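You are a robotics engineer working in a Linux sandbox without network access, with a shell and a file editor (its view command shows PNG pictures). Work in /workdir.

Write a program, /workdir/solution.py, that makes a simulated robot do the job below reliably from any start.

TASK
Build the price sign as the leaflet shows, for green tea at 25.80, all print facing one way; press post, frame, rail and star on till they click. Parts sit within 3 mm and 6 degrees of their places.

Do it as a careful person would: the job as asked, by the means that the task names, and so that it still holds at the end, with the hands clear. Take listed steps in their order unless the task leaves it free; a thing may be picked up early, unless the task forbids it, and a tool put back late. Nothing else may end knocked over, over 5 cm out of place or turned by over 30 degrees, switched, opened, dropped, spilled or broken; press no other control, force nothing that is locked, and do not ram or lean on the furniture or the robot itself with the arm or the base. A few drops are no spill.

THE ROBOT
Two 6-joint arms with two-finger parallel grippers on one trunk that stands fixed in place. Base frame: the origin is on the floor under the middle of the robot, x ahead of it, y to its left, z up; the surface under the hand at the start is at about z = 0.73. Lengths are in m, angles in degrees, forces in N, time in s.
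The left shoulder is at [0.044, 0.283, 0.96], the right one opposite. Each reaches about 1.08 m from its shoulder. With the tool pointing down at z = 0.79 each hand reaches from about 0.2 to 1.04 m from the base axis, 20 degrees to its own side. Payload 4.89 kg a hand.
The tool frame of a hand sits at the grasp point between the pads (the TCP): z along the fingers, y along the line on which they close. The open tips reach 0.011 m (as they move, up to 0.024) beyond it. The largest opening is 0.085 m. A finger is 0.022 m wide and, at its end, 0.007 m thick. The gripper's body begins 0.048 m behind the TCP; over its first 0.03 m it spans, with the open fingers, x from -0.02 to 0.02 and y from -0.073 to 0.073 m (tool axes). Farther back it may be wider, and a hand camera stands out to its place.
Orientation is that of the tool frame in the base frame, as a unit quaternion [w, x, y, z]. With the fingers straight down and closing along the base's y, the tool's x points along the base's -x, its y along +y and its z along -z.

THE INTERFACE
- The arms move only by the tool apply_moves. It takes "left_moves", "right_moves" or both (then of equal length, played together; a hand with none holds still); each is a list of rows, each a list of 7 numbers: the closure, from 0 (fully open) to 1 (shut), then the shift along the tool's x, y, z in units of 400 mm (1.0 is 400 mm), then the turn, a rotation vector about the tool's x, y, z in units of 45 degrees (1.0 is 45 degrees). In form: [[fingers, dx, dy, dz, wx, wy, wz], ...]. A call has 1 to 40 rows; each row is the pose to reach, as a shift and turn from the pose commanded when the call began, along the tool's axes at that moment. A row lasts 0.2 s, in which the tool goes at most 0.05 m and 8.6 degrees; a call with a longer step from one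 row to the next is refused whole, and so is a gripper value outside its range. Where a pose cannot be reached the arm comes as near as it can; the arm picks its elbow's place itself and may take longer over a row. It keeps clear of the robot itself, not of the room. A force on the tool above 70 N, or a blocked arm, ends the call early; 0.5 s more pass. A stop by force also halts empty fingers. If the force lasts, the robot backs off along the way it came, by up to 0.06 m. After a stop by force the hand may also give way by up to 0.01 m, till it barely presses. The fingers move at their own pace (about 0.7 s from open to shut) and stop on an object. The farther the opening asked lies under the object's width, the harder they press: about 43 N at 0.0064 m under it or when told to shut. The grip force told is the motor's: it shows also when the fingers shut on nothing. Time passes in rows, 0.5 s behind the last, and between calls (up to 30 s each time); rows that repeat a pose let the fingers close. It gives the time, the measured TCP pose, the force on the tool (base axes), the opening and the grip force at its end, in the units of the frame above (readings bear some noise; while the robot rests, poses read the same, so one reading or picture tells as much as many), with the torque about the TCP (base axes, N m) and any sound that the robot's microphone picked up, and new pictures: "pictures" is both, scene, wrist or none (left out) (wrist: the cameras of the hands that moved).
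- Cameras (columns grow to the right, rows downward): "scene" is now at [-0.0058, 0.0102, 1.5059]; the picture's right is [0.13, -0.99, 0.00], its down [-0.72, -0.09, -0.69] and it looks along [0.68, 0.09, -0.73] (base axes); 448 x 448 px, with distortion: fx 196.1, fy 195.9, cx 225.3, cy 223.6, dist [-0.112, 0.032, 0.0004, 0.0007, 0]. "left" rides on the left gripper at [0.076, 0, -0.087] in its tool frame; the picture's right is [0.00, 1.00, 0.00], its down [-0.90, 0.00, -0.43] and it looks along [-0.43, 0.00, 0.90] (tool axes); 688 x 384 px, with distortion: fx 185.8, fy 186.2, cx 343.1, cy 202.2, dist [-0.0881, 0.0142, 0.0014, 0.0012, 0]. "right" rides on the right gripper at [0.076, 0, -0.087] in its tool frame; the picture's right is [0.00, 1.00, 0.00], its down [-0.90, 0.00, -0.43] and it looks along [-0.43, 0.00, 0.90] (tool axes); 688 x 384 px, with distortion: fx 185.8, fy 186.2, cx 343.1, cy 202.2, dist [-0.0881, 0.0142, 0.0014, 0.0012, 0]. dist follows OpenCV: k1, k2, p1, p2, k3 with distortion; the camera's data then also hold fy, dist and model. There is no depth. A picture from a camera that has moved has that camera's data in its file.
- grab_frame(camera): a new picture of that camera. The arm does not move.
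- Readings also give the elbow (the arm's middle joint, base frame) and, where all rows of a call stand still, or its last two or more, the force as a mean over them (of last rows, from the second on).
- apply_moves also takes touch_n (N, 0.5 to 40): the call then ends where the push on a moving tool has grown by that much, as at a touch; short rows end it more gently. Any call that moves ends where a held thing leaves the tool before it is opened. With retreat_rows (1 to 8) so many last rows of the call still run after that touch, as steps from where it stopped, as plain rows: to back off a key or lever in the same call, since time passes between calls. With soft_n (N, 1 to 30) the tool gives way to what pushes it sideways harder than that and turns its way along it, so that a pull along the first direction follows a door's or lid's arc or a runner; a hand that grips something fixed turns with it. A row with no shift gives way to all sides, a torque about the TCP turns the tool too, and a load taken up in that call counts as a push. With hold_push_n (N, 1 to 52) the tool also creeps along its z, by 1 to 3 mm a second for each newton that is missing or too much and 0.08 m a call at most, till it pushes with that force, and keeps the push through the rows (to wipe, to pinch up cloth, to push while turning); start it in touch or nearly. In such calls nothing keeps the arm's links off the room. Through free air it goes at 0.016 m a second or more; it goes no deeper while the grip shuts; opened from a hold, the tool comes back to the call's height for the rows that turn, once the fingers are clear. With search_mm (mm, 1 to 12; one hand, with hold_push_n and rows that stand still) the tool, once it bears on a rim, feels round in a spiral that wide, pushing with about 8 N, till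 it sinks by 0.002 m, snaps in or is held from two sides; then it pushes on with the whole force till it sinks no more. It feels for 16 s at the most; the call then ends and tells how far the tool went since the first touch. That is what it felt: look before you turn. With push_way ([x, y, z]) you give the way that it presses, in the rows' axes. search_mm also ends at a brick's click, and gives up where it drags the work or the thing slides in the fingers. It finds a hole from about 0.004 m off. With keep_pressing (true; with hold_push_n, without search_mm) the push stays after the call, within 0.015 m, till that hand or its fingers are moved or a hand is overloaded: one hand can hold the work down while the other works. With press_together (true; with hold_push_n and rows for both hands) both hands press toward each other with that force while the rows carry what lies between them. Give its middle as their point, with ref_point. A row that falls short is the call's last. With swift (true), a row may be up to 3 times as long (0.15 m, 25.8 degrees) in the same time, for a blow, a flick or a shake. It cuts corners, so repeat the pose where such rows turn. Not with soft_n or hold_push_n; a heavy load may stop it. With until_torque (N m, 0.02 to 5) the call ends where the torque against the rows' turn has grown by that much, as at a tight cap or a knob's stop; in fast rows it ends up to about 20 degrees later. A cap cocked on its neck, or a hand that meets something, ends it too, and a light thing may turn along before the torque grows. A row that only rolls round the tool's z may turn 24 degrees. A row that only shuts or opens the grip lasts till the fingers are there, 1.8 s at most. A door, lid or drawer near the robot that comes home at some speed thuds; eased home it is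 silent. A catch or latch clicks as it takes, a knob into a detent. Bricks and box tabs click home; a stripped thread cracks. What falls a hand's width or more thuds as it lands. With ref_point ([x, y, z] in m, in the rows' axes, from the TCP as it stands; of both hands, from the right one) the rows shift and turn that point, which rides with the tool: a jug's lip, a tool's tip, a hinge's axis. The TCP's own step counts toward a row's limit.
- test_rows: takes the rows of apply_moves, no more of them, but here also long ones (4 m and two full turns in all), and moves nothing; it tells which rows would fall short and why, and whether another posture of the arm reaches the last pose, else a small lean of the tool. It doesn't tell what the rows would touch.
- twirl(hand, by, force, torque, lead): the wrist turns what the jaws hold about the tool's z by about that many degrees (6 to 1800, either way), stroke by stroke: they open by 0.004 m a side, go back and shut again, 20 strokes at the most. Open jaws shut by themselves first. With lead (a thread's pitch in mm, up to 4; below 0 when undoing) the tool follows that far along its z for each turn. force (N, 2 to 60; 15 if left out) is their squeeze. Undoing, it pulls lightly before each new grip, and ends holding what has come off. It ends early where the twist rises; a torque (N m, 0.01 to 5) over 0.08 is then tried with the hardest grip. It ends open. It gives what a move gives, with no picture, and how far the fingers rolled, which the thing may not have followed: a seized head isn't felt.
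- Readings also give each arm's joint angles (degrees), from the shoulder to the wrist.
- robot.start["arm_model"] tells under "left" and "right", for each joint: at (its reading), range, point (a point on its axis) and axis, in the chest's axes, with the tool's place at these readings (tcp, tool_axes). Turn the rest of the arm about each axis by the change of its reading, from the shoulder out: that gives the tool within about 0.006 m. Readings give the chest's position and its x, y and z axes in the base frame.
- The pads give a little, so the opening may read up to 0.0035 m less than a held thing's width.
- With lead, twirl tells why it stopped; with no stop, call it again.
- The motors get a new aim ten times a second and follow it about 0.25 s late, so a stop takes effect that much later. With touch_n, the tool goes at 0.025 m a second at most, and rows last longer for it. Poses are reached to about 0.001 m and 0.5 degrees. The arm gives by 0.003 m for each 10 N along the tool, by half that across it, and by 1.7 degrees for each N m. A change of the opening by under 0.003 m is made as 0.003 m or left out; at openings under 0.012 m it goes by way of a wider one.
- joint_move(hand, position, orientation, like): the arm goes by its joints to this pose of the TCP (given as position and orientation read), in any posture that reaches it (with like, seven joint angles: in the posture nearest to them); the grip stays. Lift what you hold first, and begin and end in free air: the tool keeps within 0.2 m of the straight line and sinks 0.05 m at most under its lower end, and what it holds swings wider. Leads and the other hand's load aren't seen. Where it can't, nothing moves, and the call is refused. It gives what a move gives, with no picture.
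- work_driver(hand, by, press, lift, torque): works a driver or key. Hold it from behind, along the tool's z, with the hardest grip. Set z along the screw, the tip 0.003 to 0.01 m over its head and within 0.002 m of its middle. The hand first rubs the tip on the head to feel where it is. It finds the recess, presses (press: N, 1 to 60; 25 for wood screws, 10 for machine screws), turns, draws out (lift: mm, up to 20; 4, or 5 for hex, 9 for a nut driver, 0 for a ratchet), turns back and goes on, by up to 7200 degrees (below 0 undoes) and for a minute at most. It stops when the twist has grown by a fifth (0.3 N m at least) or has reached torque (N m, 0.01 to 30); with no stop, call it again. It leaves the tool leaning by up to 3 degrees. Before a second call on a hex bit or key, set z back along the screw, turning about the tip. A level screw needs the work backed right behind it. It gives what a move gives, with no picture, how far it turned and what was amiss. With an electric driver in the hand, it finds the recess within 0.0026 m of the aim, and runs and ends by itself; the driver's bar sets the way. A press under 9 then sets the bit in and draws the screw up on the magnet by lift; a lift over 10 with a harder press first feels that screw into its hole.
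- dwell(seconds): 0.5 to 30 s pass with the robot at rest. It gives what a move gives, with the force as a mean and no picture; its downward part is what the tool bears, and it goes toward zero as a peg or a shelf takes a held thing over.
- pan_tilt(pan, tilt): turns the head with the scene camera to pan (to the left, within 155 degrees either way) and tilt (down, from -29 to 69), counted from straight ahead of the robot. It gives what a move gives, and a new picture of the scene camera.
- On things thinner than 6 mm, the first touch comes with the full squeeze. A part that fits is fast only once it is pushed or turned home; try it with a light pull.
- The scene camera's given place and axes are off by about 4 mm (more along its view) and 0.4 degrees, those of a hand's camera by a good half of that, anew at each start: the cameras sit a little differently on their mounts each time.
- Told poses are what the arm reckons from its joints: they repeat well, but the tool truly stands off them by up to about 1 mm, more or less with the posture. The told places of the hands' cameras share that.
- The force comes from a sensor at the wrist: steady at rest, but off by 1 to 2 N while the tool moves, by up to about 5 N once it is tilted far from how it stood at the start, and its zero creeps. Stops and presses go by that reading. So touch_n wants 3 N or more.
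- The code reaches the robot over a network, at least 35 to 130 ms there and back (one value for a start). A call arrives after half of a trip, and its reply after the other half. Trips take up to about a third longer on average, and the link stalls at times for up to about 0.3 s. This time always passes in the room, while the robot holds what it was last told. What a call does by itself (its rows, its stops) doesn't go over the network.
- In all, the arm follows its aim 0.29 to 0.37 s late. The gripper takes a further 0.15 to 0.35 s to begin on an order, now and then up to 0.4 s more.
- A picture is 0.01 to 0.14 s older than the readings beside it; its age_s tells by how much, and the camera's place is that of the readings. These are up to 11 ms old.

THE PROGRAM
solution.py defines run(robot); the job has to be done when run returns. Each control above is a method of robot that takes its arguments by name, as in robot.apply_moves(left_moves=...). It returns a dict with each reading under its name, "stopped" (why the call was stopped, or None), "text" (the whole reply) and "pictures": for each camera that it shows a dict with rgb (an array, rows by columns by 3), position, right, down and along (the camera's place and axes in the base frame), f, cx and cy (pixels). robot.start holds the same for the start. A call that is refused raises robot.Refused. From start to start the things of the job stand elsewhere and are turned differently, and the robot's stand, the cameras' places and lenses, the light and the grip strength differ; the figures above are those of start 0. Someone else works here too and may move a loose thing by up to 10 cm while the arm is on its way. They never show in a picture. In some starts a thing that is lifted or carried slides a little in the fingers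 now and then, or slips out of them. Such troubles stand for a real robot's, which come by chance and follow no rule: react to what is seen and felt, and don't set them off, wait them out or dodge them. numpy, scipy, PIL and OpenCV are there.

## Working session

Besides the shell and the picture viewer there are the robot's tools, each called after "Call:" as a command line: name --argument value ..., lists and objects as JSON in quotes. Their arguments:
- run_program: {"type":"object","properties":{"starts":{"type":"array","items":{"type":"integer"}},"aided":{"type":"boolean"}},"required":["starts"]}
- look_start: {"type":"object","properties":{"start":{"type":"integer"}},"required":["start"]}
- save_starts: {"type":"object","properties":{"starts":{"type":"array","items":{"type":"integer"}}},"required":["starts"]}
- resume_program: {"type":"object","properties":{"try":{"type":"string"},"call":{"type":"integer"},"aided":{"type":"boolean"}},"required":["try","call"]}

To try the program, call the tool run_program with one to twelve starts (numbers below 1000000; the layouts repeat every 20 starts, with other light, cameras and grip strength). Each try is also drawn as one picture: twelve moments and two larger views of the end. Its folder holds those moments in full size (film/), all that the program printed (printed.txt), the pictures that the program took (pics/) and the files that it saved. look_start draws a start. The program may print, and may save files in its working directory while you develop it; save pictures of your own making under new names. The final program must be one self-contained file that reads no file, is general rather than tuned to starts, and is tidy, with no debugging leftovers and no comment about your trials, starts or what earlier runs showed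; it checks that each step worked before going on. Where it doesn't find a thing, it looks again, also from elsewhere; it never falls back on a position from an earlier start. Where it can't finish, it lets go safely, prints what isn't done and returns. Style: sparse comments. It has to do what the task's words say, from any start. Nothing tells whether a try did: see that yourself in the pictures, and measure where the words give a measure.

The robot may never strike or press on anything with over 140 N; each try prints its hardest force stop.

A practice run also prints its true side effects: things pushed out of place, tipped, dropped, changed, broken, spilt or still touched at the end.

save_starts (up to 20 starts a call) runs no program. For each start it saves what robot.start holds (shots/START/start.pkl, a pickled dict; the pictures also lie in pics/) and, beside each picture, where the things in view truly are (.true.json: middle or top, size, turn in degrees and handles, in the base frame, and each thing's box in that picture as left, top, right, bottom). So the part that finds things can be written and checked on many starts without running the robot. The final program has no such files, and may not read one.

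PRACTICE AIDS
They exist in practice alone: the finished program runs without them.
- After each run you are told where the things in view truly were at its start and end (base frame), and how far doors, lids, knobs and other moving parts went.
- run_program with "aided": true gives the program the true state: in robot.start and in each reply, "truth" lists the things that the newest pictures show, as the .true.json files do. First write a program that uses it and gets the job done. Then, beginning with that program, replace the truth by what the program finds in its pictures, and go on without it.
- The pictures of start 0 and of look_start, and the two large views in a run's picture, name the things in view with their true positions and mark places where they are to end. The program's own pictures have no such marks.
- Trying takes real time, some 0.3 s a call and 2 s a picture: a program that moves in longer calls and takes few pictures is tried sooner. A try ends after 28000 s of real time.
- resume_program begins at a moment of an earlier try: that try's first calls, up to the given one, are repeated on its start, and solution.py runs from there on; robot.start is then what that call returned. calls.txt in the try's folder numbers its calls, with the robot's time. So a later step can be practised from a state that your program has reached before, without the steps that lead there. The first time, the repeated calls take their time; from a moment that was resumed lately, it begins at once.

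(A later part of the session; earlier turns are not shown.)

```bash
cd /workdir && cat src/f_bench.py src/z_main.py
```

```text
# ---------------------------------------------------------------- finding the things

GLYPHS = {"0": "00000ff03ff83efc3c7c3c3c3c3c3c3c3c3c3c3c3c3c3c3c3c3c3c3c3c7c3e7c3ffc1ff807e00000",
          "2": "03c01ff03ff83ffc7c7c7c7c7c7c387c007c00f800f001e003c007800f001f003f003ffc3ffc3ffc",
          "3": "03c01ff83ffc3f7c3e3c003c007c01fc01f801f8007c003c3c3c3c3c3c7c3e7c1ff80ff000000000",
          "5": "1ff83ffc3ffc3e003c003e003ff03ff83efc1c7c003c003c003c3c3c3c3c3e3c3ffc1ff80ff00000",
          "6": "00000ff01ff83ef83c7c3c383c003c003fe03ff83ffc3cfc3c7c3c3c3c3c3c3c3e7c1ff81ff003c0",
          "8": "00000ff81ff83f7c3e3c3c3c3c7c1efc1ff81ff83f7c3e3c3c3c3c3c3c3c3c7c3efc1ff80ff00000",
          "9": "01801ff03ff83ef83c7c7c7c7c7c7c7c7e7c3ffc3ffc0ffc007c007c3c7c3c783ff83ff00fe00000"}
SEEN, FOUND = 0.3, 0.45


def digit_scores(view, T):
    """How well the front of a tile at T matches each digit."""
    x, z = np.meshgrid((np.arange(48) - 23.5) * 0.75, 34.5 - (np.arange(50) - 24.5))
    rgb = sample(view.rgb, view.project(apply(T, np.stack([x, np.full_like(x, -3), z], -1) * MM))) + 3
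    ink = ramp(rgb[..., 1] / rgb[..., 0], 0.85, 0.2).astype(np.float32)
    scores = []
    for code in GLYPHS.values():
        bits = np.unpackbits(np.frombuffer(bytes.fromhex(code), np.uint8)).reshape(20, 16)
        glyph = cv2.GaussianBlur(np.kron(bits, np.ones((2, 2))).astype(np.float32), (0, 0), 1.0)
        scores.append(cv2.matchTemplate(ink, glyph, cv2.TM_CCOEFF_NORMED).max())
    return np.array(scores)


def print_match(name, T, view, others):
    """Above 0 if a picture shows the print on the front of a part at T, below 0 if it shows none, else 0."""
    points, printed = FRONTS[name]
    points, eye = apply(T, points), view.T[:3, 3]
    uv = view.project(points)
    seen = view.within(uv) & (Boxes.join([others, view.hidden]).hits(eye, points) > 1)
    if unit(points.mean(0) - eye) @ T[:3, 1] < 0.35 or min(seen[printed].mean(), seen[~printed].mean()) < 0.35:
        return 0.0
    tone, printed, if_inverted = np.log(sample(view.rgb, uv[seen]) + 10), printed[seen], printed[::-1][seen]
    tone -= np.median(tone[~printed], axis=0)
    contrast = -tone.mean(1) if name == "yuan" else tone[:, 0] - tone[:, 1] if name in PRICE else np.ptp(tone, axis=1)
    ink = ramp(contrast, 0.22, 0.5)
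    return ink[printed].mean() - 1.5 * np.average(ink[~printed], weights=1 + 3 * if_inverted[~printed]) - 0.12


def arrow_contrast(views, T, others):
    """How much brighter the place of the foot's arrow is than the plate opposite."""
    points = apply(T, np.array([(0, -42, 8.6), (0, 42, 8.6)]) * MM)
    total = 0.0
    for v in views:
        uv = v.project(points)
        if v.within(uv).all() and (Boxes.join([others, v.hidden]).hits(v.T[:3, 3], points) > 1).all():
            total -= np.diff(sample(v.rgb, uv).mean(1))[0]
    return total


def tab_side(T, views, others):
    """The rail's pose T, or the same upside down if the pictures show no red where its tab would be."""

    def missing(T):
        tab, total = THINGS["rail"].solid.pick([1]).grown(-0.002).at(T).skin(0.002), 0.0
        for v in views:
            uv = v.project(tab)
            seen = v.within(uv) & (Boxes.join([others, v.hidden]).hits(v.T[:3, 3], tab) > 1)
            total += np.mean(seen * (1 - likeness(sample(v.rgb, uv), "red")))
        return total

    over = T @ mm(z=15.7) @ turn("x", 180)
    return over if missing(T) > missing(over) + 0.15 else T


def under_edge(points):
    """The poses in which the white tile, standing on an end or a side, would have these points on its top."""
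    x, y = np.linalg.eigh(np.cov(points[:, :2].T))[1][:, 1]
    top = pose(points.mean(0)) @ turn("z", np.degrees(np.arctan2(y, x)))
    return top @ mm(z=-60), top @ mm(30, 0, -17.5) @ turn("y", -90)


class Bench(Rig):
    """Finds the things on the table and keeps track of them."""

    def measure_table(self):
        x, y = np.arange(0.1, 1.3, 0.005), np.arange(-0.9, 1.0, 0.005)
        points = np.stack(np.meshgrid(x, y, [TABLE], indexing="ij"), -1)[:, :, 0]
        scene = self.look("scene")
        top = likeness(sample(scene.rgb, scene.project(points)), "table") > 0.5
        top = cv2.morphologyEx(top.astype(np.uint8), cv2.MORPH_OPEN, np.ones((5, 5)))
        rows, columns = np.flatnonzero(top.sum(1) > 50), np.flatnonzero(top.sum(0) > 30)
        if not len(rows) or not len(columns):
            raise Trouble("the table is not in view")
        self.area = np.array([x[rows[[0, -1]]], y[columns[[0, -1]]]])
        near, far, right, left = self.area.ravel() / MM
        self.room = Boxes.spans([(near - 10, far, right, left, 600, TABLE / MM), (far + 10, far + 300, -900, 900, 0, 2000),
                                 (0, far, left + 10, left + 300, 0, 2000), (near, far, right - 90, right - 400, 0, 1100)])

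    def overview(self, again=0):
        """Pictures of the whole table from both hands."""
        near, middle = self.area[0, 0], self.area[1].mean()
        views = []
        for hand in HANDS:
            s = SIDE[hand]
            for x, y, z, yaw, pitch in ((0.13, 0.22, 1.06, 0, 42), (0.33, 0.3, 1.14, 0, 18), (0.4, 0.22, 1.14, -80, 15)):
                for back in np.arange(0, 0.2, 0.02):
                    eye = (near + x - back, middle + s * (y - 0.08 * again), z)
                    T = aimed(eye, 0, s * (yaw + 25 * again), pitch)
                    if self.arms[hand].solve(T) is not None:
                        views += self.glance(hand, T)
                        break
            self.park(hand)
        return views

    def reaches(self, hand, T):
        try:
            if T is not None:
                self.travel(hand, T)
        except Dropped:
            raise
        except Trouble:
            return False
        return T is not None

    def glance(self, hand, T):
        """A list of the one picture taken from T; empty if the hand cannot get there."""
        return [self.look(hand)] if self.reaches(hand, T) else []

    def search(self, name, views, area=None, hints=(), thing=None, stances=None, skip=(), loose=False, least=FOUND):
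        """Looks for a thing in these pictures: at the hinted poses, in its stances and, if it is loose, in any
        attitude. Gives its pose, or None."""
        thing, skip = thing or THINGS[name], [name, *skip]
        scenery = [(THINGS[n], T) for n, T in self.poses.items() if n not in skip and not self.holder(n)]
        survey = Survey(views, self.area if area is None else area, self.area, scenery)
        guesses = survey.candidates(thing, stances or thing.stances, thing.headings, 6)
        if loose and name not in ("foot", "post"):
            for colour in [*thing.colours] + ["bright", "ivory"] * (name == "yuan"):
                guesses += survey.tumbled(thing, colour, 6)
        if loose and name == "yuan":
            hints = [*hints, *(T for blob in survey.blobs("bright", 0.04) for T in under_edge(blob))]
        centre = lambda T: apply(T, thing.skin.mean(0))
        backing = lambda T: [score for score, G in guesses if np.linalg.norm(centre(G) - centre(T)) < 0.035]
        guesses = [(max(backing(T) + [0.45]), T) for T in hints] + guesses
        known, found = self.standing(skip), []
        spread = leeway(5, 5, 4, 6, 6, 6) if loose else leeway(8, 8, 3, 2, 2, 5)
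        for score, T in guesses:
            T, quality = fit(thing.shape, T, views, spread, known)
            wrong = sum(n == name and np.linalg.norm(centre(T) - place) < 0.015 for n, place in self.mistaken)
            found.append((0.6 * score + better_half(quality), wrong, T))
        self.scores = np.round([f[0] for f in found], 2)  # dev
        found = [(score - 0.2 * wrong, T) for score, wrong, T in found if score > least]
        if not found:
            return None
        T = max(found, key=lambda f: f[0])[1]
        if name == "foot" and arrow_contrast(views, T, Boxes.join([known, thing.solid.pick([1]).at(T)])) < 0:
            T = T @ turn("z", 180)
        return tab_side(T, views, known) if name == "rail" else T

    def survey(self):
        for hand in HANDS:
            self.park(hand)
        self.measure_table()
        names = ["leaflet", "frame", "full rack", "card rack", "rail", "foot", "card", "star", "star rack", "post",
                 "frame rest"]
        views = []
        for again in range(3):
            views += self.overview(again)
            for name in names:
                hints = [self.poses["card rack"] @ mm(0, 25, 8)] if name == "card" and "card rack" in self.poses else []
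                T = None if name in self.poses else self.search(name, views, hints=hints)
                if T is not None:
                    self.poses[name] = T
            if len(self.poses) == len(names):
                return
        missing = [name for name in names if name not in self.poses and name not in ("leaflet", "star rack", "frame rest")]
        if missing:
            raise Trouble("not found on the table: " + ", ".join(missing))

    def middle(self, name):
        return apply(self.poses[name], THINGS[name].skin.mean(0))

    def refit(self, name, views, spread=leeway(5, 5, 3, 2, 2, 4), start=None, ends=True):
        """Sharpens a thing's pose. Gives how well the pictures bear it out, or 0 if one from outside the hand
        that holds it does not."""
        thing, others = THINGS[name], self.standing([name], True)
        T, quality = fit(thing.shape, self.poses[name] if start is None else start, views, spread, others, 10.0, ends)
        level = thing.at_rest(T)
        if level is not None:
            level, steady = fit(thing.shape, level, views, leeway(3, 3, 0.3, 0.2, 0.2, 3), others, 6.0, ends)
            if mean(steady) > mean(quality) - 0.06:
                T, quality = level, steady
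        if mean(quality) < SEEN or any(q < 0.6 * SEEN and v.hand != self.holder(name) for q, v in zip(quality, views)):
            return 0.0
        self.poses[name] = T
        return mean(quality)

    def calibrate(self, hand):
        """Finds how the camera sits on its hand, from pictures of the foot taken all round."""
        s, centre = SIDE[hand], self.middle("foot")
        views = []
        for yaws, pitch in (((-90, -70), 55), ((-150, -130), 30), ((0, -20), 45), ((80, 60, 40), 25)):
            views += self.glance(hand, self.vantage(hand, centre, 0.2, s * np.array(yaws), pitch))
        foot, shape = self.poses["foot"], THINGS["foot"].shape
        items = [(v, shape, lambda x, v=v: inv(v.tool @ MOUNT @ twist(x[6:])) @ foot @ twist(x[:6])) for v in views]
        x, quality = adjust(items, np.r_[leeway(5, 5, 0.05, 0.02, 0.02, 3), leeway(2, 2, 3, 0.25, 0.25, 0.25)],
                            self.standing(["foot"], True), 12.0)
        if len(views) < 3 or not np.all(quality > SEEN):
            return False
        self.mount[hand], self.poses["foot"] = MOUNT @ twist(x[6:]), foot @ twist(x[:6])
        if arrow_contrast(views, self.poses["foot"], THINGS["foot"].solid.pick([1]).at(foot)) < 0:
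            self.poses["foot"] = self.poses["foot"] @ turn("z", 180)
        return True

    def read_tiles(self, again):
        """Tells the tiles in their rack apart by their print."""
        rack = self.poses["full rack"]
        hand, yaw = self.nearest_hand("full rack"), heading(rack) + 90
        views = []
        for x in (-70, 70):
            target = apply(rack @ mm(x, 30, 80), (0, 0, 0))
            views += self.glance(hand, self.vantage(hand, target, 0.2, (yaw, yaw + 15, yaw - 15), 50 - 6 * again))
        if not views or not self.refit("full rack", views):
            return False
        rack = self.poses["full rack"]
        unread = [slot for slot in RACK_SLOTS if slot[3] is None]
        scores = np.array([np.max([digit_scores(v, rack @ mm(*slot[:3])) for v in views], axis=0) for slot in unread])
        slots, digits = linear_sum_assignment(-scores)
        if scores[slots, digits].min() < 0.6:
            return False
        self.slots = {list(GLYPHS)[d]: unread[s] for s, d in zip(slots, digits)}
        self.slots.update({slot[3]: slot for slot in RACK_SLOTS if slot[3]})
        self.place_rack(self.poses.pop("full rack"))
        return True

    def place_rack(self, T):
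        self.poses["tile rack"] = T
        self.poses.update({mark: T @ mm(*slot[:3]) for mark, slot in self.slots.items()})

    def nearest_hand(self, name):
        return "left" if self.middle(name)[1] > 0 else "right"

    def look_round(self, points, distance, count, skip=(), again=0):
        """Pictures of these points from several sides, chosen so that none of them stays hidden."""
        others, options = self.standing(skip), []
        free = [hand for hand in HANDS if not self.held[hand]]
        for hand in free:
            self.fingers(hand, OPEN)
            clearance = self.gauge(hand)
            for yaw in np.arange(0, 360, 20) + 7 * again:
                for pitch, farther in ((18, 0), (35, 0), (48, 0), (62, 0), (18, 0.09), (40, 0.09)):
                    T = aimed(points.mean(0), distance + farther, yaw, pitch)
                    if clearance(T) > 0.018:
                        cost = abs(pitch - (35, 50, 20)[again % 3]) / 250 + farther + 0.1 * self.strain(hand, T)
                        options.append((others.hits((T @ MOUNT)[:3, 3], points) > 1, cost, yaw, hand, T))
        chosen, wanted = [], np.ones(len(points))
        while options and len(chosen) < count:
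            seen, _, yaw, hand, T = max(options, key=lambda o: np.average(o[0], weights=wanted) - o[1])
            chosen.append((hand, self.arms[hand].solve(T)[5], T))
            wanted[seen] *= 0.4
            options = [o for o in options if abs(wrap(o[2] - yaw)) > 55]
        views = []
        for hand, _, T in sorted(chosen, key=lambda c: c[:2]):
            if OTHER[hand] in free:
                self.park(OTHER[hand])
            views += self.glance(hand, T)
        return views

    def look_about(self, centre, skip, again):
        """Pictures of the table round a point."""
        patch = Boxes([(*centre[:2], TABLE + 0.015)], [(0.1, 0.1, 1e-4)]).skin(0.02)
        return self.look_round(patch, 0.3, 4, skip, again)

    def read_print(self, name, views):
        """Turns a part's pose the way round in which its print shows, or else the way that is not ruled out."""
        poses, others = [self.poses[name] @ F for F in THINGS[name].flips], self.standing([name])
        scores = np.array([max((print_match(name, T, v, others) for v in views), key=abs, default=0) for T in poses])
        second, best = np.sort(scores)[-2:]
        if best > 0.12 and best > second + 0.2:
            self.unread.discard(name)
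        self.poses[name] = poses[scores.argmax()]

    def find_rack(self, name, views):
        """Finds a part's rack anew, and takes along what stands in it."""
        rack = RACKS[name]
        before = self.poses[rack]
        tiles = rack == "tile rack"
        thing, riders = (tile_rack(self.slots.values()), self.slots) if tiles else (None, [name])
        T = self.search(rack, views, before[:2, 3:] + [-0.15, 0.15], [before], thing, skip=riders)
        if T is not None:
            self.poses[rack] = T
            if tiles:
                self.place_rack(T)
            self.home[name] = T @ inv(before) @ self.home[name]

    def find_again(self, name, again, seats):
        """Finds a thing that is not where it was: moved, alone or with its rack, or dropped, perhaps into a seat."""
        last, centre, views = self.poses[name], self.middle(name), []
        self.home.setdefault(name, last)
        for sweep, least in enumerate((0.8, 0.7, FOUND)):
            views += self.look_about(centre, [name], again + sweep) if sweep < 2 else self.overview(again % 3)
            if RACKS.get(name) in self.poses and np.linalg.norm((self.middle(RACKS[name]) - centre)[:2]) < 0.22:
                self.find_rack(name, views)
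            hints = [self.home[name], last, *seats]
            T = self.search(name, views, centre[:2, None] + [-0.18, 0.18] if sweep < 2 else None, hints,
                            loose=name != "full rack", least=least)
            if T is not None:
                known = [T @ F for F in THINGS[name].flips for hint in hints if close(T @ F, hint, 0.012, 12)]
                self.poses[name] = known[0] if known else T
                if not known or name in self.stray:
                    self.stray.add(name)
                    self.unread |= {name} & set(FRONTS)
                    self.slots.pop(name, None)
                return
        raise Trouble(f"the {name} is lost")


def run(robot):
    job = Job(robot)
    try:
        job.build()
    except (Trouble, robot.Refused) as trouble:
        missing = [step.name for step in STEPS if step.name not in job.built]
        print(f"Stopped: {trouble}. Not fitted: {', '.join(missing)}.")
    job.clear_hands()
    for doubt in job.doubts:
        print(f"In doubt: {doubt}.")
```

```bash
cd /workdir && sed -n 1,330p src/g_job.py
```

```text
# ---------------------------------------------------------------- the job

class Grip:
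    """A way to hold a part: the tool's pose in the part's frame, and the width between the pads.
    It is given by the tips' deepest point (mm). With a roll the hand comes in askew, and the pads turn the part."""

    def __init__(self, tips, width, tilt=0, flip=0, cost=0.0, axes=np.eye(4), roll=0):
        self.width, self.cost = width * MM, cost
        ends = mm(*tips) @ axes @ mm(z=11 * abs(np.sin(np.radians(tilt)))) @ turn("y", tilt) @ DOWN @ turn("z", 180 * flip)
        self.T = ends @ shift(z=-tip(self.width))
        self.approach = ends @ shift(z=-0.003) @ turn("x", roll) @ shift(z=0.003 - tip(self.width))


def make_grips():
    """The grips with which each part can be put in its place."""

    def family(tips, width, tilts=(0, 12, -12, 24, -24), cost=0.0, **more):
        return [Grip(tips, width, t, flip, cost + abs(t) / 20, **more) for t in tilts for flip in (0, 1)]

    grips = {"foot": family((0, 0, 16), 30.7) + family((0, 0, 16), 30.7, axes=turn("z", 90)),
             "post": [Grip((8 - 11 * np.cos(np.radians(t)), 0, 52 - 11 * np.sin(np.radians(t))), 20, -t, flip,
                           abs(t - 45) / 20 + 0.3 * (1 - flip)) for t in (45, 35, 55, 65) for flip in (0, 1)],
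             "frame": family((0, 14, 68), 15.2),
             "card": family((0, 0, 38), 4),
             "rail": family((0, 0, 4), 23),
             "star": family((0, 0, 36), 6)}
    for roll in (8, -8, 15, -15):
        grips["rail"] += family((0, 0, 4 + abs(roll) / 4), 23, (0,), abs(roll) / 12, roll=roll)
    for mark in PRICE:
        grips[mark] = [g for x in (0, 8, -8) if mark != "." or x == 0
                       for g in family((x, 0, 40), 6, (0, 10, -10), abs(x) / 20)]
    return {name: [g for g in grips[name] if fingers_fit(name, g, g.width + 0.02)] for name in grips}


def pinches(name, down=None):
    """All sorts of grips on a part, cheaper near its middle; if a way is given, those that point roughly along it."""
    thing, found = THINGS[name], []
    middle = np.average(thing.solid.c, axis=0, weights=thing.solid.h.prod(1)) / MM
    for c, h, jaws in zip(thing.holds.c / MM, thing.holds.h / MM, thing.jaws):
        for y, z in itertools.product(np.eye(3)[["xyz".index(a) for a in jaws]], np.r_[np.eye(3), -np.eye(3)]):
            x = np.cross(y, z)
            if not x.any() or h @ y > 39:
                continue
            span, depth = h @ abs(x), 2 * h @ abs(z)
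            places = np.unique(np.r_[np.clip((middle - c) @ x + np.array([0, 15, -15, 30, -30, 55, -55, 95, -95]), 4 - span, span - 4),
                                     [span + 2, -span - 2] * int(span < 35)])
            for along, bite, tilt in itertools.product(places, (17, 10, 5.2, 3.3), (0, 25, -25, 50, -50)):
                way = -z * np.cos(np.radians(tilt)) - x * np.sin(np.radians(tilt))
                if bite < depth + 4 and (down is None or way @ down > 0.45):
                    tips = c + along * x + (depth / 2 - bite) * z
                    brink = (along * np.sign(tilt) > span - 12 >= -4) + (abs(along) > span) + (h @ y > 35)
                    cost = np.linalg.norm(tips - middle) / 60 + 4 / min(bite, depth) + abs(tilt) / min(5 * bite, 50) + brink
                    found += [Grip(tips, 2 * h @ y, tilt, flip, cost, pose(R=np.c_[x, y, z])) for flip in (0, 1)]
    return found


def fingers_fit(name, grip, width):
    """Whether the fingers, this far open, pass a part on their way to a grip, and close on nothing else of it."""
    solid, opened = THINGS[name].solid, hand_boxes(width).skin(0.006)
    margin = min(0.0028, 0.4 * (width - grip.width))
    return (solid.distance(apply(grip.T, hand_boxes(grip.width + 0.002).skin(0.006))).min() > 0
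            and all(solid.distance(apply(grip.approach @ shift(z=-d), opened)).min() > margin for d in (0, 0.02, 0.04)))


def room_between(first, width, second):
    """The gap that is left while one hand closes in for the second grip and the other, so wide, leaves the first.
    There is none if they would have to face each other."""
    if first[:3, 2] @ second.approach[:3, 2] < -0.77:
        return 0.0
    leaving, coming = hand_boxes(width + 0.009), hand_boxes(min(second.width + 0.02, OPEN)).skin(0.009)
    return min(leaving.at(first @ shift(z=-a)).distance(apply(second.approach @ shift(z=-b), coming)).min()
               for a, b in ((0, 0), (0, 0.025), (0, 0.05), (0.025, 0), (0.05, 0)))


class Step:
    """Where a part goes on the first of its guides, how deep it goes in, and whether it clicks."""

    def __init__(self, name, guides, place, depth, clicks=False, turns=(0,)):
        self.name, self.guides, self.depth, self.clicks = name, guides, depth * MM, clicks
        self.places = [place @ turn("z", a) for a in turns]


def make_steps():
    tiles = [Step(mark, ["frame"], mm(x, -16, 24), 18.5) for mark, x in zip(PRICE, (TILE_EDGES[1:] + TILE_EDGES[:-1]) / 2)]
    return [Step("post", ["foot"], mm(z=12), 21, True, (0, 90, 180, 270)),
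            Step("frame", ["foot", "post"], mm(z=72), 16, True),
            *sorted(tiles, key=lambda step: step.name != "."),
            Step("card", ["frame"], mm(0, 14, 87.5), 58.5),
            Step("rail", ["frame"], mm(0, 14, 135.5), 11, True, (0, 180)),
            Step("star", ["frame", "rail"], mm(0, 14, 151.5), 12, True)]


GRIPS, STEPS = make_grips(), make_steps()
BACK_OFF = 0.05
ATTITUDES = Rotation.random(500, random_state=1).as_matrix()


class Handler(Bench):
    """Takes loose things, passes them from hand to hand and sets them down."""

    def opening(self, hand, name, grip):
        """The opening with which the hand can close in on a part, or None."""
        goal = self.poses[name] @ grip.approach
        if apply(goal, hand_boxes(grip.width).skin(1.0))[:, 2].min() < TABLE + 0.0003:
            return None
        if self.arms[hand].solve(raised(goal, 0.04)) is None or self.gauge(hand, grip.width, [name])(goal) < 0.0003:
            return None
        for spare in (0.02, 0.011, 0.006)[:3 if name in self.stray else 2]:
            width = min(grip.width + spare, OPEN)
            clearance = self.gauge(hand, width, [name])
            if (all(clearance(goal @ shift(z=-d)) > 0.0005 + d / 12 for d in (0.0, 0.015, 0.03, BACK_OFF))
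                    and fingers_fit(name, grip, width)):
                return width
        return None

    def delivers(self, hand, name, grip, width, targets, rise):
        """Whether the hand, with this grip, can lower a part to one of the targets from so far above and let go."""
        clearance = self.gauge(hand, width + 0.008, [name], loaded=False)
        return any(all(clearance(raised(goal, d)) > 0.001 for d in np.linspace(0, rise, 4))
                   and clearance(goal @ shift(z=-BACK_OFF)) > 0.001 for goal in (T @ grip for T in targets))

    def final_grips(self, hand, name, targets, rise):
        return [g for g in GRIPS[name] if self.delivers(hand, name, g.T, g.width, targets, rise)]

    def effort(self, hand, T, grip):
        """The cost of a grip on a part at T; grips like one that has missed cost more."""
        goal = T @ grip.approach
        missed = sum(np.linalg.norm(goal[:3, 3] - M[:3, 3]) < 0.025 and abs(goal[:3, 1] @ M[:3, 1]) > 0.8 for M in self.missed)
        return grip.cost + self.strain(hand, goal) + 1.5 * missed

    def plan(self, name, targets, rise):
        """The easiest hand, grip and opening for taking a part straight to one of the targets."""
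        T = self.poses[name]
        options = [(self.effort(h, T, g) + self.strain(h, P @ g.T), h, g, P) for h in HANDS for g in GRIPS[name] for P in targets]
        for _, hand, grip, target in cheapest(options):
            width = self.opening(hand, name, grip)
            if width and self.delivers(hand, name, grip.T, grip.width, [target], rise):
                return hand, grip, width
        return None

    def plan_any(self, name, targets, rise):
        """The easiest hand, grip and opening for picking a part up at all, best so that the other hand can take it."""
        T, grips = self.poses[name], pinches(name, -self.poses[name][2, :3])
        finals = {h: self.final_grips(h, name, targets, rise) for h in HANDS}
        flips = [F for F in (THINGS[name].flips if name in self.unread else [np.eye(4)]) if F[1, 1] > 0]
        plans = []
        for cost, hand, grip in cheapest([(self.effort(h, T, g), h, g) for h in HANDS for g in grips]):
            if len(plans) >= 25 or plans and cost > min(p[0] for p in plans):
                break
            width = self.opening(hand, name, grip)
            if width:
                onward = [any(room_between(F @ grip.T, grip.width, g) > 0.008 for g in finals[OTHER[hand]]) for F in flips]
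                plans.append((cost + 2 * (1 - np.mean(onward)) + 0.01 / (width - grip.width), hand, grip, width))
        return cheapest(plans)[0][1:] if plans else None

    def close_up(self, name, hand, again):
        """Looks at a part from near by: from its front if it stands in its place, else from several sides."""
        centre, T = self.middle(name), self.poses[name]
        distance = 0.17 + 0.5 * np.ptp(THINGS[name].skin, axis=0).max() / 2
        if name in self.stray or again:
            views = self.look_round(spaced(apply(T, THINGS[name].skin), 30), distance, 2, [name], again)
        else:
            outward = np.degrees(np.arctan2(centre[1] - 0.4 * SIDE[hand], centre[0]))
            facing = outward + wrap(2 * (np.degrees(np.arctan2(T[1, 1], T[0, 1])) - outward)) / 2 * (abs(T[2, 1]) < 0.7)
            yaws = sorted(facing + np.arange(-60, 61, 20), key=lambda a: abs(a - facing) + 0.7 * abs(a - outward))
            self.fingers(hand, OPEN)
            views = self.glance(hand, self.vantage(hand, centre, distance, yaws, 38))
        spread = leeway(5, 5, 4, 6, 6, 6) if name in self.stray else leeway(5, 5, 3, 2, 2, 4)
        found = [(self.refit(name, views, spread), self.poses[name])]
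        for y in (0, 14) if name == "frame" else ():
            found += [(self.refit(name, views, start=T @ mm(y=y) @ turn("z", 180) @ mm(y=-y)) - 0.05, self.poses[name])]
        quality, self.poses[name] = max(found, key=lambda f: f[0])
        if not quality > 0:
            self.mistaken.append((name, centre))
            raise Trouble(f"the {name} is not where it was")
        if name in self.unread:
            self.read_print(name, views)
        elif name == "rail":
            self.poses[name] = tab_side(self.poses[name], views, self.standing([name]))
        elif name in FRONTS and not again and print_match(name, self.poses[name], views[0], self.standing([name])) < -0.06:
            raise Trouble(f"the print of the {name} is not where it was")
        elif name in GLYPHS:
            scores = np.max([digit_scores(view, self.poses[name]) for view in views], axis=0)
            if scores.max() > max(scores[list(GLYPHS).index(name)] + 0.05, 0.6):
                raise Trouble(f"another tile stands in the place of the {name}")
        self.home[name] = self.poses[name]
        return views

    def pinch(self, name, hand, grip, width):
        """Closes in on a part and grips it. For one that lies flat the bevelled tips must go right down."""
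        goal, fallen = self.poses[name] @ grip.approach, name in self.stray and not self.holder(name)
        self.line(hand, goal @ shift(z=-BACK_OFF + 0.01))
        self.line(hand, goal @ shift(z=0.002 * fallen), 0.005, touch_n=6)
        if apart(self.tool[hand], goal)[0] < 0.003:
            self.fingers(hand, 0.0)
            if -0.004 - 0.06 * grip.width < self.width[hand] - grip.width < 0.003 and self.width[hand] > EMPTY:
                self.held[hand] = (name, grip.T @ twist(untwist(inv(goal) @ self.tool[hand]) * [1, 0, 1, 0, 1, 0]))
                return
            self.fingers(hand, width)
        self.line(hand, goal @ shift(z=-BACK_OFF))
        self.missed += [goal] * fallen
        raise Trouble(f"the grip on the {name} missed")

    def pushes(self, name):
        """Free pushes on a part, first those that leave the most room round it: the tips' start and their shift."""
        points, others, found = apply(self.poses[name], THINGS[name].skin), self.standing([name]), []
        flat = np.c_[points[:, :2], np.full(len(points), TABLE + 0.004)]
        least = min(others.distance(points).min(), 0) - 0.002
        for yaw, aside, length in itertools.product(range(0, 360, 15), (0, 0.03, -0.03), (0.025, 0.05, 0.1)):
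            lane = shift(*points.mean(0)[:2]) @ turn("z", yaw) @ shift(y=aside)
            met = [p for p in apply(inv(lane), points) if abs(p[1]) < 0.011]
            way = lane[:3, 0] * length
            inside = np.all(np.abs((flat + way)[:, :2] - self.area.mean(1)) < np.ptp(self.area, axis=1) / 2 - 0.01)
            if met and inside and all(others.distance(points + s * way).min() > least for s in (0.25, 0.5, 0.75, 1)):
                x, _, z = min(met, key=lambda p: p[0])
                room = min(others.distance(flat + way).min(), 0.04)
                found.append((0.1 * (length + abs(aside)) - room, lane @ shift(x - 0.018, 0, max(z - 0.008, TABLE + 0.001)),
                              lane[:3, 0] * (length + 0.007)))
        return [push[1:] for push in cheapest(found)]

    def nudge(self, name):
        """Pushes a fallen part that cannot be pinched toward open table, with the shut fingers."""
        gauges = {h: (self.gauge(h, 0.0), self.gauge(h, 0.0, [name])) for h in HANDS}
        for (start, way), tilt, hand, yaw in itertools.product(self.pushes(name), (0, 30, -30), HANDS, (0, 90, 180, 270)):
            T = start @ turn("z", yaw) @ mm(z=abs(tilt) / 5) @ turn("y", tilt) @ DOWN @ shift(z=-tip(0))
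            (whole, rest), back = gauges[hand], shift(z=-BACK_OFF)
            if (all(whole(P) > 0.0005 for P in between(T, T @ back, 0.02, 5) + [T])
                    and all(rest(shift(*s * way) @ P) > 0.0005 for s in (0.25, 0.5, 0.75, 1) for P in (T, T @ back))):
                self.fingers(hand, 0.0)
                self.travel(hand, T @ back)
                self.line(hand, T, 0.005, touch_n=6)
                self.line(hand, shift(*way) @ self.tool[hand], 0.005, touch_n=8)
                self.line(hand, self.tool[hand] @ back)
                return

    def pick_up(self, name, targets, rise, again):
        plan = self.plan(name, targets, rise)
        views = self.close_up(name, plan[0] if plan else self.nearest_hand(name), again)
        plan = self.plan(name, targets, rise) or self.plan_any(name, targets, rise)
        if not plan or again == 4 and name in self.stray:
            if again and name in self.stray:
                self.nudge(name)
            raise Trouble(f"no way to take the {name}")
        hand, grip, width = plan
        self.fingers(hand, width)
        self.travel(hand, self.poses[name] @ grip.approach @ shift(z=-BACK_OFF))
        view, others = self.look(hand), self.standing([name], True)
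        if fit(THINGS[name].shape, self.poses[name], [view], leeway(3, 3, 2, 2, 2, 3), others, 10.0, False)[1][0] < 0.6 * SEEN:
            if not again % 2:
                raise Trouble(f"the {name} is not where it was")
        self.refit(name, views + [view], leeway(2, 2, 2, 1.5, 1.5, 2), ends=False)
        self.pinch(name, hand, grip, width)
        self.slots.pop(name, None)
        clearance, T = self.gauge(hand), self.tool[hand]
        rise = max((0.035, 0.02, 0.008), key=lambda d: min(clearance(raised(T, d)), 0.003)) if name in self.stray else 0.035
        self.line(hand, raised(T, rise), 0.01)
        return hand

    def let_go(self, hand):
        name = self.held[hand][0]
        self.poses[name] = self.carried(hand)
        self.held[hand] = None
        self.fingers(hand, self.width[hand] + 0.009)
        self.line(hand, self.tool[hand] @ shift(z=-BACK_OFF), 0.015)

    def set_down(self, hand, target):
        name, grip = self.held[hand]
        self.travel(hand, raised(target @ grip, 0.04))
        self.line(hand, raised(target @ grip, 0.022), 0.01)
        self.line(hand, raised(target @ grip, -0.008), 0.004, touch_n=6)
        self.let_go(hand)
        self.poses[name] = target

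    def open_spots(self):
        """Points of the table, in reach of both hands, that have little standing near them."""
        spots = np.stack(np.meshgrid(np.arange(max(self.area[0, 0] + 0.13, 0.38), 0.72, 0.02),
                                     np.arange(-0.3, 0.31, 0.02), [TABLE]), -1).reshape(-1, 3)
        room = np.minimum(self.standing().distance(spots + [0, 0, 0.03]), 0.12) - 0.1 * np.abs(spots[:, 1])
        chosen = []
        for spot in spots[np.argsort(-room)]:
            if len(chosen) < 3 and all(np.linalg.norm(spot - other) > 0.12 for other in chosen):
                chosen.append(spot)
        return chosen

    def put_away(self, hand, targets=()):
        """Sets down what the hand holds: at one of the targets, or else on an open part of the table."""
        (name, grip), targets = self.held[hand], list(targets)
        for spot, yaw in itertools.product(self.open_spots(), (0, 90, -90, 45, -45)):
            T = turn("z", yaw) @ DOWN @ inv(grip)
            points = apply(T, THINGS[name].skin)
            targets.append(shift(*spot - [*points[:, :2].mean(0), min(points[:, 2].min(), -tip(0) - 0.002)]) @ T)
        clearance = self.gauge(hand)
        for target in targets:
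            above = raised(target @ grip, 0.04)
            if (self.delivers(hand, name, grip, self.width[hand], [target], 0.04) and clearance(above) > 0.01
                    and self.route(hand, above)):
                return self.set_down(hand, target)
        raise Trouble(f"no place to set the {name} down")

    def meet(self, hand, partners, width):
        """Brings the held part over open table, such that the other hand, so far open, can reach one of these
        poses relative to it. Gives the number of that pose, or None."""
        (name, grip), other = self.held[hand], OTHER[hand]
        self.park(other)
        places = [raised(shift(*spot), height) for spot in self.open_spots() for height in (0.16, 0.25, 0.34)]
        centred, options = shift(*-THINGS[name].skin.mean(0)), []
        for (k, partner), R in itertools.product(enumerate(partners), ATTITUDES):
            ways = np.array([R @ grip[:3, 2], R @ partner[:3, 2]])
            if ways[:, 2].max() < 0.3 and ways[:, 0].min() > -0.5 and SIDE[hand] * (ways[0, 1] - ways[1, 1]) < 0.3:
                for P in (place @ pose(R=R) @ centred for place in places):
                    cost = self.strain(hand, P @ grip) + self.strain(other, P @ partner) + ways.sum(0) @ (-0.3, 0, 0.7)
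                    options.append((cost + 2 * abs(P[1, 3]) + 2 * P[2, 3] + 0.1 * k, k, P))
        mine, theirs, failures = self.gauge(hand), self.gauge(other, width), 0
        backs = [shift(z=-d) for d in (0, BACK_OFF, 2 * BACK_OFF)]
        for _, k, P in cheapest(options)[:400]:
            if all(mine(P @ grip @ B) > 0.03 and theirs(P @ partners[k] @ B) > 0.025 for B in backs):
                beside = self.gauge(other, width, [name], P @ grip)
                if all(beside(P @ partners[k] @ B) > 0.004 for B in backs):
                    if self.reaches(hand, P @ grip):
                        self.fingers(other, width)
                        return k
                    failures += 1
                    if failures > 3:
                        break
        return None

    def measure(self, hand, views):
        """Finds how the held part sits in the hand."""
```

```bash
cd /workdir && sed -n 331,650p src/g_job.py
```

```text
        name = self.held[hand][0]
        pads, found = self.tool[hand] @ shift(z=tip(self.width[hand]) - 0.008), []
        for angle in (0, 12, -12, 25, -25, 45, -45):
            start = pads @ turn("y", angle) @ inv(pads) @ self.carried(hand)
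            found.append((self.refit(name, views, leeway(4, 4, 4, 4, 4, 4), start, False) - abs(angle) / 300, self.poses[name]))
            if found[0][0] > 0.45:
                break
        quality, self.poses[name] = max(found, key=lambda f: f[0])
        if not quality > 0:
            raise Trouble(f"the {name} does not show in the hand")
        self.held[hand] = (name, inv(self.poses[name]) @ self.tool[hand])

    def show_print(self, hand, again):
        """Holds a part up to the other hand's camera, to learn which way round it is."""
        name, other = self.held[hand][0], OTHER[hand]
        face = FRONTS[name][0]
        distance = 0.16 + 0.2 * np.ptp(face, axis=0).max()
        for side in np.roll([90, -90], again):
            looks = [pose(face.mean(0)) @ turn("x", side) @ aimed((0, 0, 0), distance, yaw, pitch)
                     for pitch in (20, -20, 40, -38) for yaw in (0, 90, 180, 270)]
            own = hand_boxes(self.width[hand]).at(self.held[hand][1])
            looks = [T for T in looks if np.mean(own.hits((T @ MOUNT)[:3, 3], face[::7]) > 1) > 0.5
                     and own.distance(apply(T, hand_boxes(OPEN).skin(0.01))).min() > 0.015][:10]
            k = self.meet(hand, looks, OPEN) if name in self.unread else None
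            if k is not None:
                self.travel(other, self.carried(hand) @ looks[k])
                view = self.look(other)
                self.measure(hand, [view, self.look(hand)])
                self.read_print(name, [view])
                self.held[hand] = (name, inv(self.poses[name]) @ self.tool[hand])

    def hand_over(self, hand, targets, rise):
        """Passes the held part to the other hand, in a final grip or in one from which it can be passed back."""
        (name, grip), other = self.held[hand], OTHER[hand]
        gap = lambda g: room_between(grip, self.width[hand], g)
        options = [(g.cost - 100 * min(gap(g), 0.02), g) for g in self.final_grips(other, name, targets, rise) if gap(g) > 0.005]
        grips = [g for _, g in cheapest(options)]
        if not grips:
            finals = self.final_grips(hand, name, targets, rise)
            grips = list(itertools.islice((g for g in sorted(pinches(name), key=lambda g: g.cost)
                                           if gap(g) > 0.008 and fingers_fit(name, g, min(g.width + 0.02, OPEN))
                                           and any(room_between(g.T, g.width, f) > 0.008 for f in finals)), 4))
        grips = [g for g in grips if g.width == grips[0].width][:8]
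        width = min(grips[0].width + 0.02, OPEN) if grips else OPEN
        k = self.meet(hand, [g.approach for g in grips], width)
        if k is None:
            raise Trouble(f"the other hand cannot take the {name}")
        grip = grips[k]
        self.travel(other, self.carried(hand) @ grip.approach @ shift(z=-2 * BACK_OFF))
        views = [self.look(hand), self.look(other)]
        self.measure(hand, views)
        self.line(other, self.carried(hand) @ grip.approach @ shift(z=-BACK_OFF), 0.015)
        self.measure(hand, views + [self.look(other)])
        self.pinch(name, other, grip, width)
        self.let_go(hand)
        self.park(hand)
        return other

    def fetch(self, name, targets, rise, again):
        """Gets a part into a hand that can bring it to one of the targets."""
        hand = self.holder(name) or self.pick_up(name, targets, rise, again)
        for _ in range(4):
            if name in self.unread:
                self.show_print(hand, again)
            grip = self.held[hand][1]
            if (name not in self.unread and any(close(g.T, grip, 0.02, 20) for g in GRIPS[name])
                    and self.delivers(hand, name, grip, self.width[hand], targets, rise)):
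                return hand
            hand = self.hand_over(hand, targets, rise)
        raise Trouble(f"no good grip on the {name}")


class Job(Handler):
    """Puts the sign together."""

    def site(self):
        """A free place for the sign, where both hands reach it and see its two faces."""
        others = self.standing(["foot"])
        room = Boxes.spans([(-130, 130, -75, 75, 20, 100)]).skin(0.02)
        places = [shift(x, y, TABLE) @ turn("z", 180) for x in np.arange(max(self.area[0, 0] + 0.13, 0.38), 0.6, 0.01)
                  for y in np.arange(-0.1, 0.16, 0.01)]
        return max(places, key=lambda T: min(others.distance(apply(T, room)).min(), 0.07)
                   - 0.1 * abs(T[1, 3] - 0.02) - 0.1 * abs(T[0, 3] - 0.45))

    def set_foot(self, again):
        site = self.site()
        if self.holder("foot") or not close(self.poses["foot"], site, 0.02, 10):
            self.set_down(self.fetch("foot", [site], 0.04, again), site)
        for hand in HANDS:
            self.fingers(hand, OPEN)
            if not self.calibrate(hand):
                raise Trouble("the foot is not where it was")
            self.park(hand)
        self.built.append("foot")

    def find_sign(self):
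        name = "frame" if "frame" in self.built else "foot"
        before, centre, views = self.poses[name], self.middle(name), []
        for again in range(2):
            views += self.look_about(centre, self.built, again)
            T = self.search(name, views, centre[:2, None] + [-0.15, 0.15], [before],
                            stances=[shift(z=before[2, 3] - TABLE)], skip=self.built)
            if T is not None:
                for part in self.built:
                    self.poses[part] = T @ inv(before) @ self.poses[part]
                return
        raise Trouble("the sign is lost")

    def witness(self, hand, target, beside, again):
        """Puts the free hand where its camera sees the sign, along the line on which the other hand closes."""
        easy = -60 * SIDE[hand]
        self.fingers(hand, OPEN)
        along = easy + wrap(2 * (heading(beside @ turn("z", 90)) - easy)) / 2
        yaws = np.roll(sorted(along + np.arange(-60, 61, 20), key=lambda a: abs(a - along) + 0.5 * abs(a - easy))[:5], -again)
        for pitch in (60, 45):
            if self.reaches(hand, self.vantage(hand, target, 0.25, yaws, pitch, beside)):
                return
        raise Trouble("no view of the sign")

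    def aligner(self, step, hand):
        """A function that measures the held part and the sign together, with both hands' cameras, and tells
        whether the part showed."""
        sign, grip = {name: self.poses[name] for name in self.built}, self.held[hand][1]
        pivot = pose(self.middle(step.guides[0]))
        pads = shift(z=tip(self.width[hand]) - 0.008)
        moved = lambda x: pivot @ twist(x[:6]) @ inv(pivot)
        slid = lambda x: pads @ twist(x[6:12]) @ inv(pads) @ inv(grip)
        level = 0.2 if step.guides[0] == "foot" else 0.7
        spread = np.r_[leeway(3, 3, 1.5, level, level, 2), leeway(4, 0.5, 8, 0.5, 4, 0.5), leeway(1, 1, 2, 0.15, 0.15, 0.15)]
        last, count = np.zeros(18), 1 + len(step.guides)
        merit = lambda x, quality: mean(quality[::count]) + 0.3 * mean(quality) - np.abs(x - last)[[8, 10]] @ (2, 0.2)
        slides = [(down, 0) for down in (5, 10, 15, 20, -6)] + [(0, s * a) for a in (7, 15, 24, 35) for s in (1, -1)]

        def align():
            own, other = self.look(hand), self.look(OTHER[hand])
            tool, items = self.tool[hand], []
            for view, camera in ((own, lambda x: inv(own.T)), (other, lambda x: inv(other.T @ twist(x[12:])))):
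                items.append((view, THINGS[step.name].shape, lambda x, c=camera: c(x) @ tool @ slid(x)))
                items += [(view, THINGS[n].shape, lambda x, c=camera, T=sign[n]: c(x) @ moved(x) @ T) for n in step.guides]
            others = self.standing(step.guides, True)
            x, quality = adjust(items, spread, others, 10.0, last.copy())
            for down, tilt in slides:
                if not quality[::count].min() > 0.75:
                    guess = np.r_[x[:6], leeway(0, 0, down, 0, tilt, 0), x[12:]]
                    found = adjust(items, np.maximum(spread, np.abs(guess) / 2), others, 6.0, guess)
                    x, quality = max((x, quality), found, key=lambda f: merit(*f))
            part, *guides = quality[count:]
            if not np.nanmax(guides + [0]) > SEEN:
                raise SignMoved("the sign is not where it was")
            if not part > SEEN:
                x[6:12] = last[6:12]
            last[:] = x
            self.poses.update({name: moved(x) @ T for name, T in sign.items()})
            self.held[hand] = (step.name, inv(slid(x)))
            if abs(x[10]) > np.radians(12):
                raise Trouble(f"the {step.name} has turned in the hand")
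            return part > SEEN

        return align

    def clicked(self):
        return any("snap" in sound or "click" in sound for sound in self.heard)

    def push(self, hand, force, **options):
        self.follow(hand, [self.tool[hand]] * 4, hold_push_n=force, push_way=(-self.tool[hand][2, :3]).tolist(), **options)

    def press_home(self, hand, forces):
        """Pushes harder and harder till it clicks."""
        height = self.tool[hand][2, 3]
        for force in forces:
            if not self.clicked() and self.tool[hand][2, 3] > height - 0.005:
                self.push(hand, force)

    def insert(self, step, hand, again):
        """Lowers the held part into its place and lets go of it there."""
        name, guide = step.name, step.guides[0]
        place = min(step.places, key=lambda P: self.strain(hand, self.poses[guide] @ P @ self.held[hand][1]))
        seat = lambda: self.poses[guide] @ place
        above = lambda height: raised(seat() @ self.held[hand][1], height)
        short = lambda: self.tool[hand][2, 3] - above(0)[2, 3]
        top = max(apply(self.poses[n], THINGS[n].skin)[:, 2].max() for n in self.built)
        self.travel(hand, above(max(step.depth, top - seat()[2, 3]) + 0.02))
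        target = apply(raised(seat(), step.depth + 0.01), THINGS[name].skin.mean(0))
        self.witness(OTHER[hand], target, above(step.depth / 2), again)
        align = self.aligner(step, hand)
        seen = align()
        self.heard.clear()
        for attempt in range(3):
            for _ in range(3):
                hover = step.depth + (0.006 if seen else 0.02)
                self.line(hand, above(max(short(), hover)), 0.01)
                self.line(hand, above(hover), 0.02)
                before, seen_before, seen = above(0), seen, align()
                if seen == seen_before and close(before, above(0), 0.002, 1.5):
                    break
            if not seen and not again:
                raise Trouble(f"the {name} does not show in the hand")
            self.settle(hand, above(step.depth + (0.004 if seen else 0.018)))
            touched = self.line(hand, above(-0.01), 0.003, touch_n=6)
            self.note("touch", step, hand, above(0))  # dev
            if touched and short() > 0.004 and attempt:
                self.push(hand, 10, search_mm=3 + attempt)
                touched = short() > -0.004
                self.note("search", step, hand, above(0))  # dev
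            if touched and short() < 0.004:
                break
            self.line(hand, raised(self.tool[hand], step.depth + 0.006 - short()), 0.006)
        else:
            raise Trouble(f"the {name} does not go in")
        if step.clicks:
            self.press_home(hand, (15, 22) if name == "post" else (15, 22, 32, 42, 50))
            self.note("pushed", step, hand, above(0))  # dev
        self.let_go(hand)
        self.poses[name] = self.poses[guide] @ step.places[0]

    def press_on_top(self, name):
        """Presses a part that sits in its place home, with the shut fingers."""
        top = self.poses[name] @ (mm(0, 14, 87) if name == "frame" else shift(z=THINGS[name].skin[:, 2].max()))
        options = [(h, top @ DOWN @ shift(z=-tip(0)) @ turn("z", a)) for h in HANDS for a in (0, 90, 180, 270)]
        options = [(h, T) for h, T in options if self.gauge(h, 0.0)(raised(T, 0.01)) > 0.002]
        if options:
            hand, T = min(options, key=lambda o: self.strain(*o))
            self.fingers(hand, 0.0)
            self.travel(hand, raised(T, 0.02))
            if self.line(hand, raised(T, -0.005), 0.003, touch_n=6):
                self.press_home(hand, (25, 35, 45, 52))
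            self.line(hand, raised(T, 0.04))

    def shows(self, name, view):
        """Whether a picture shows a part in its place on the sign."""
        quality = fit(THINGS[name].shape, self.poses[name], [view], leeway(1, 1, 1, 2, 2, 1),
                      self.standing([name], True), 4.0, False)[1]
        return not quality[0] < SEEN

    def seats(self, name):
        return [self.poses[step.guides[0]] @ place for step in STEPS if step.name == name for place in step.places]

    def mount_part(self, step, again):
        name, targets = step.name, self.seats(step.name)
        seated = lambda: not self.holder(name) and any(close(self.poses[name], T, 0.004, 6) for T in targets)
        if seated():
            self.close_up(name, self.nearest_hand(name), again + 1)
        if not seated():
            hand = self.fetch(name, targets, step.depth + 0.02, again)
            self.insert(step, hand, again)
            if not self.shows(name, self.look(OTHER[hand])):
                raise Trouble(f"the {name} did not stay in its place")
        if step.clicks and not self.clicked():
            self.press_on_top(name)
            if not self.clicked() and again < 2:
                raise Trouble(f"the {name} did not click")
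            self.doubts += [f"no click was heard from the {name}"] * (not self.clicked())
        self.built.append(name)

    def persist(self, name, action):
        """Tries a step several times, each time finding anew what was not where it should be."""
        lost, failures = None, 0
        for _ in range(16):
            try:
                if isinstance(lost, SignMoved):
                    self.find_sign()
                elif self.holder(name) and failures == 3:
                    self.stray.add(name)
                    self.put_away(self.holder(name))
                if lost and not self.holder(name):
                    self.find_again(name, failures, self.seats(name))
                return action(failures)
            except (Trouble, self.robot.Refused) as trouble:
                lost, failures = trouble, 0 if isinstance(trouble, Dropped) else failures + 1
                if failures > 6:
                    break
        raise Trouble(lost)

    def sort_tiles(self, again):
        if not self.read_tiles(again):
            raise Trouble("the tiles cannot be read")

    def prepare(self):
        self.survey()
        self.persist("foot", self.set_foot)
        self.persist("full rack", self.sort_tiles)

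    def build(self):
        self.prepare()
        for step in STEPS:
            self.heard.clear()
            self.persist(step.name, lambda again: self.mount_part(step, again))
        self.inspect()

    def inspect(self):
        """Looks the finished sign over from its front."""
        frame, views = self.poses["frame"], []
        hand, yaw = "left" if frame[1, 1] < 0 else "right", heading(frame) + 90
        self.park(OTHER[hand])
        self.fingers(hand, OPEN)
        for x in (-60, 60):
            views += self.glance(hand, self.vantage(hand, apply(frame, (x * MM, 0, 0.11)), 0.2, yaw + np.array([0, 20, -20]), 60))
        items = [(v, THINGS["frame"].shape, lambda x, v=v: inv(v.T) @ frame @ twist(x)) for v in views]
        x = adjust(items, leeway(3, 3, 2, 1, 1, 2), self.standing(["frame"], True))[0]
        for name in FRONTS:
            T = frame @ twist(x) @ inv(frame) @ self.poses[name]
            self.note2(name, T, views)  # dev
            if name in GLYPHS:
                right = any(digit_scores(v, T).argmax() == list(GLYPHS).index(name) for v in views)
            else:
                right = any(print_match(name, T, v, self.standing([name], True)) > 0 for v in views)
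            if not right:
                self.doubts.append(f"the print of the {name} was not seen on the sign's front")

    def clear_hands(self):
        for loaded, hand in itertools.product((True, False), HANDS):
            try:
                if loaded and self.held[hand]:
                    self.put_away(hand, [self.home[self.held[hand][0]]])
                elif not loaded:
                    self.park(hand)
            except (Trouble, self.robot.Refused) as trouble:
                self.doubts.append(str(trouble))
```

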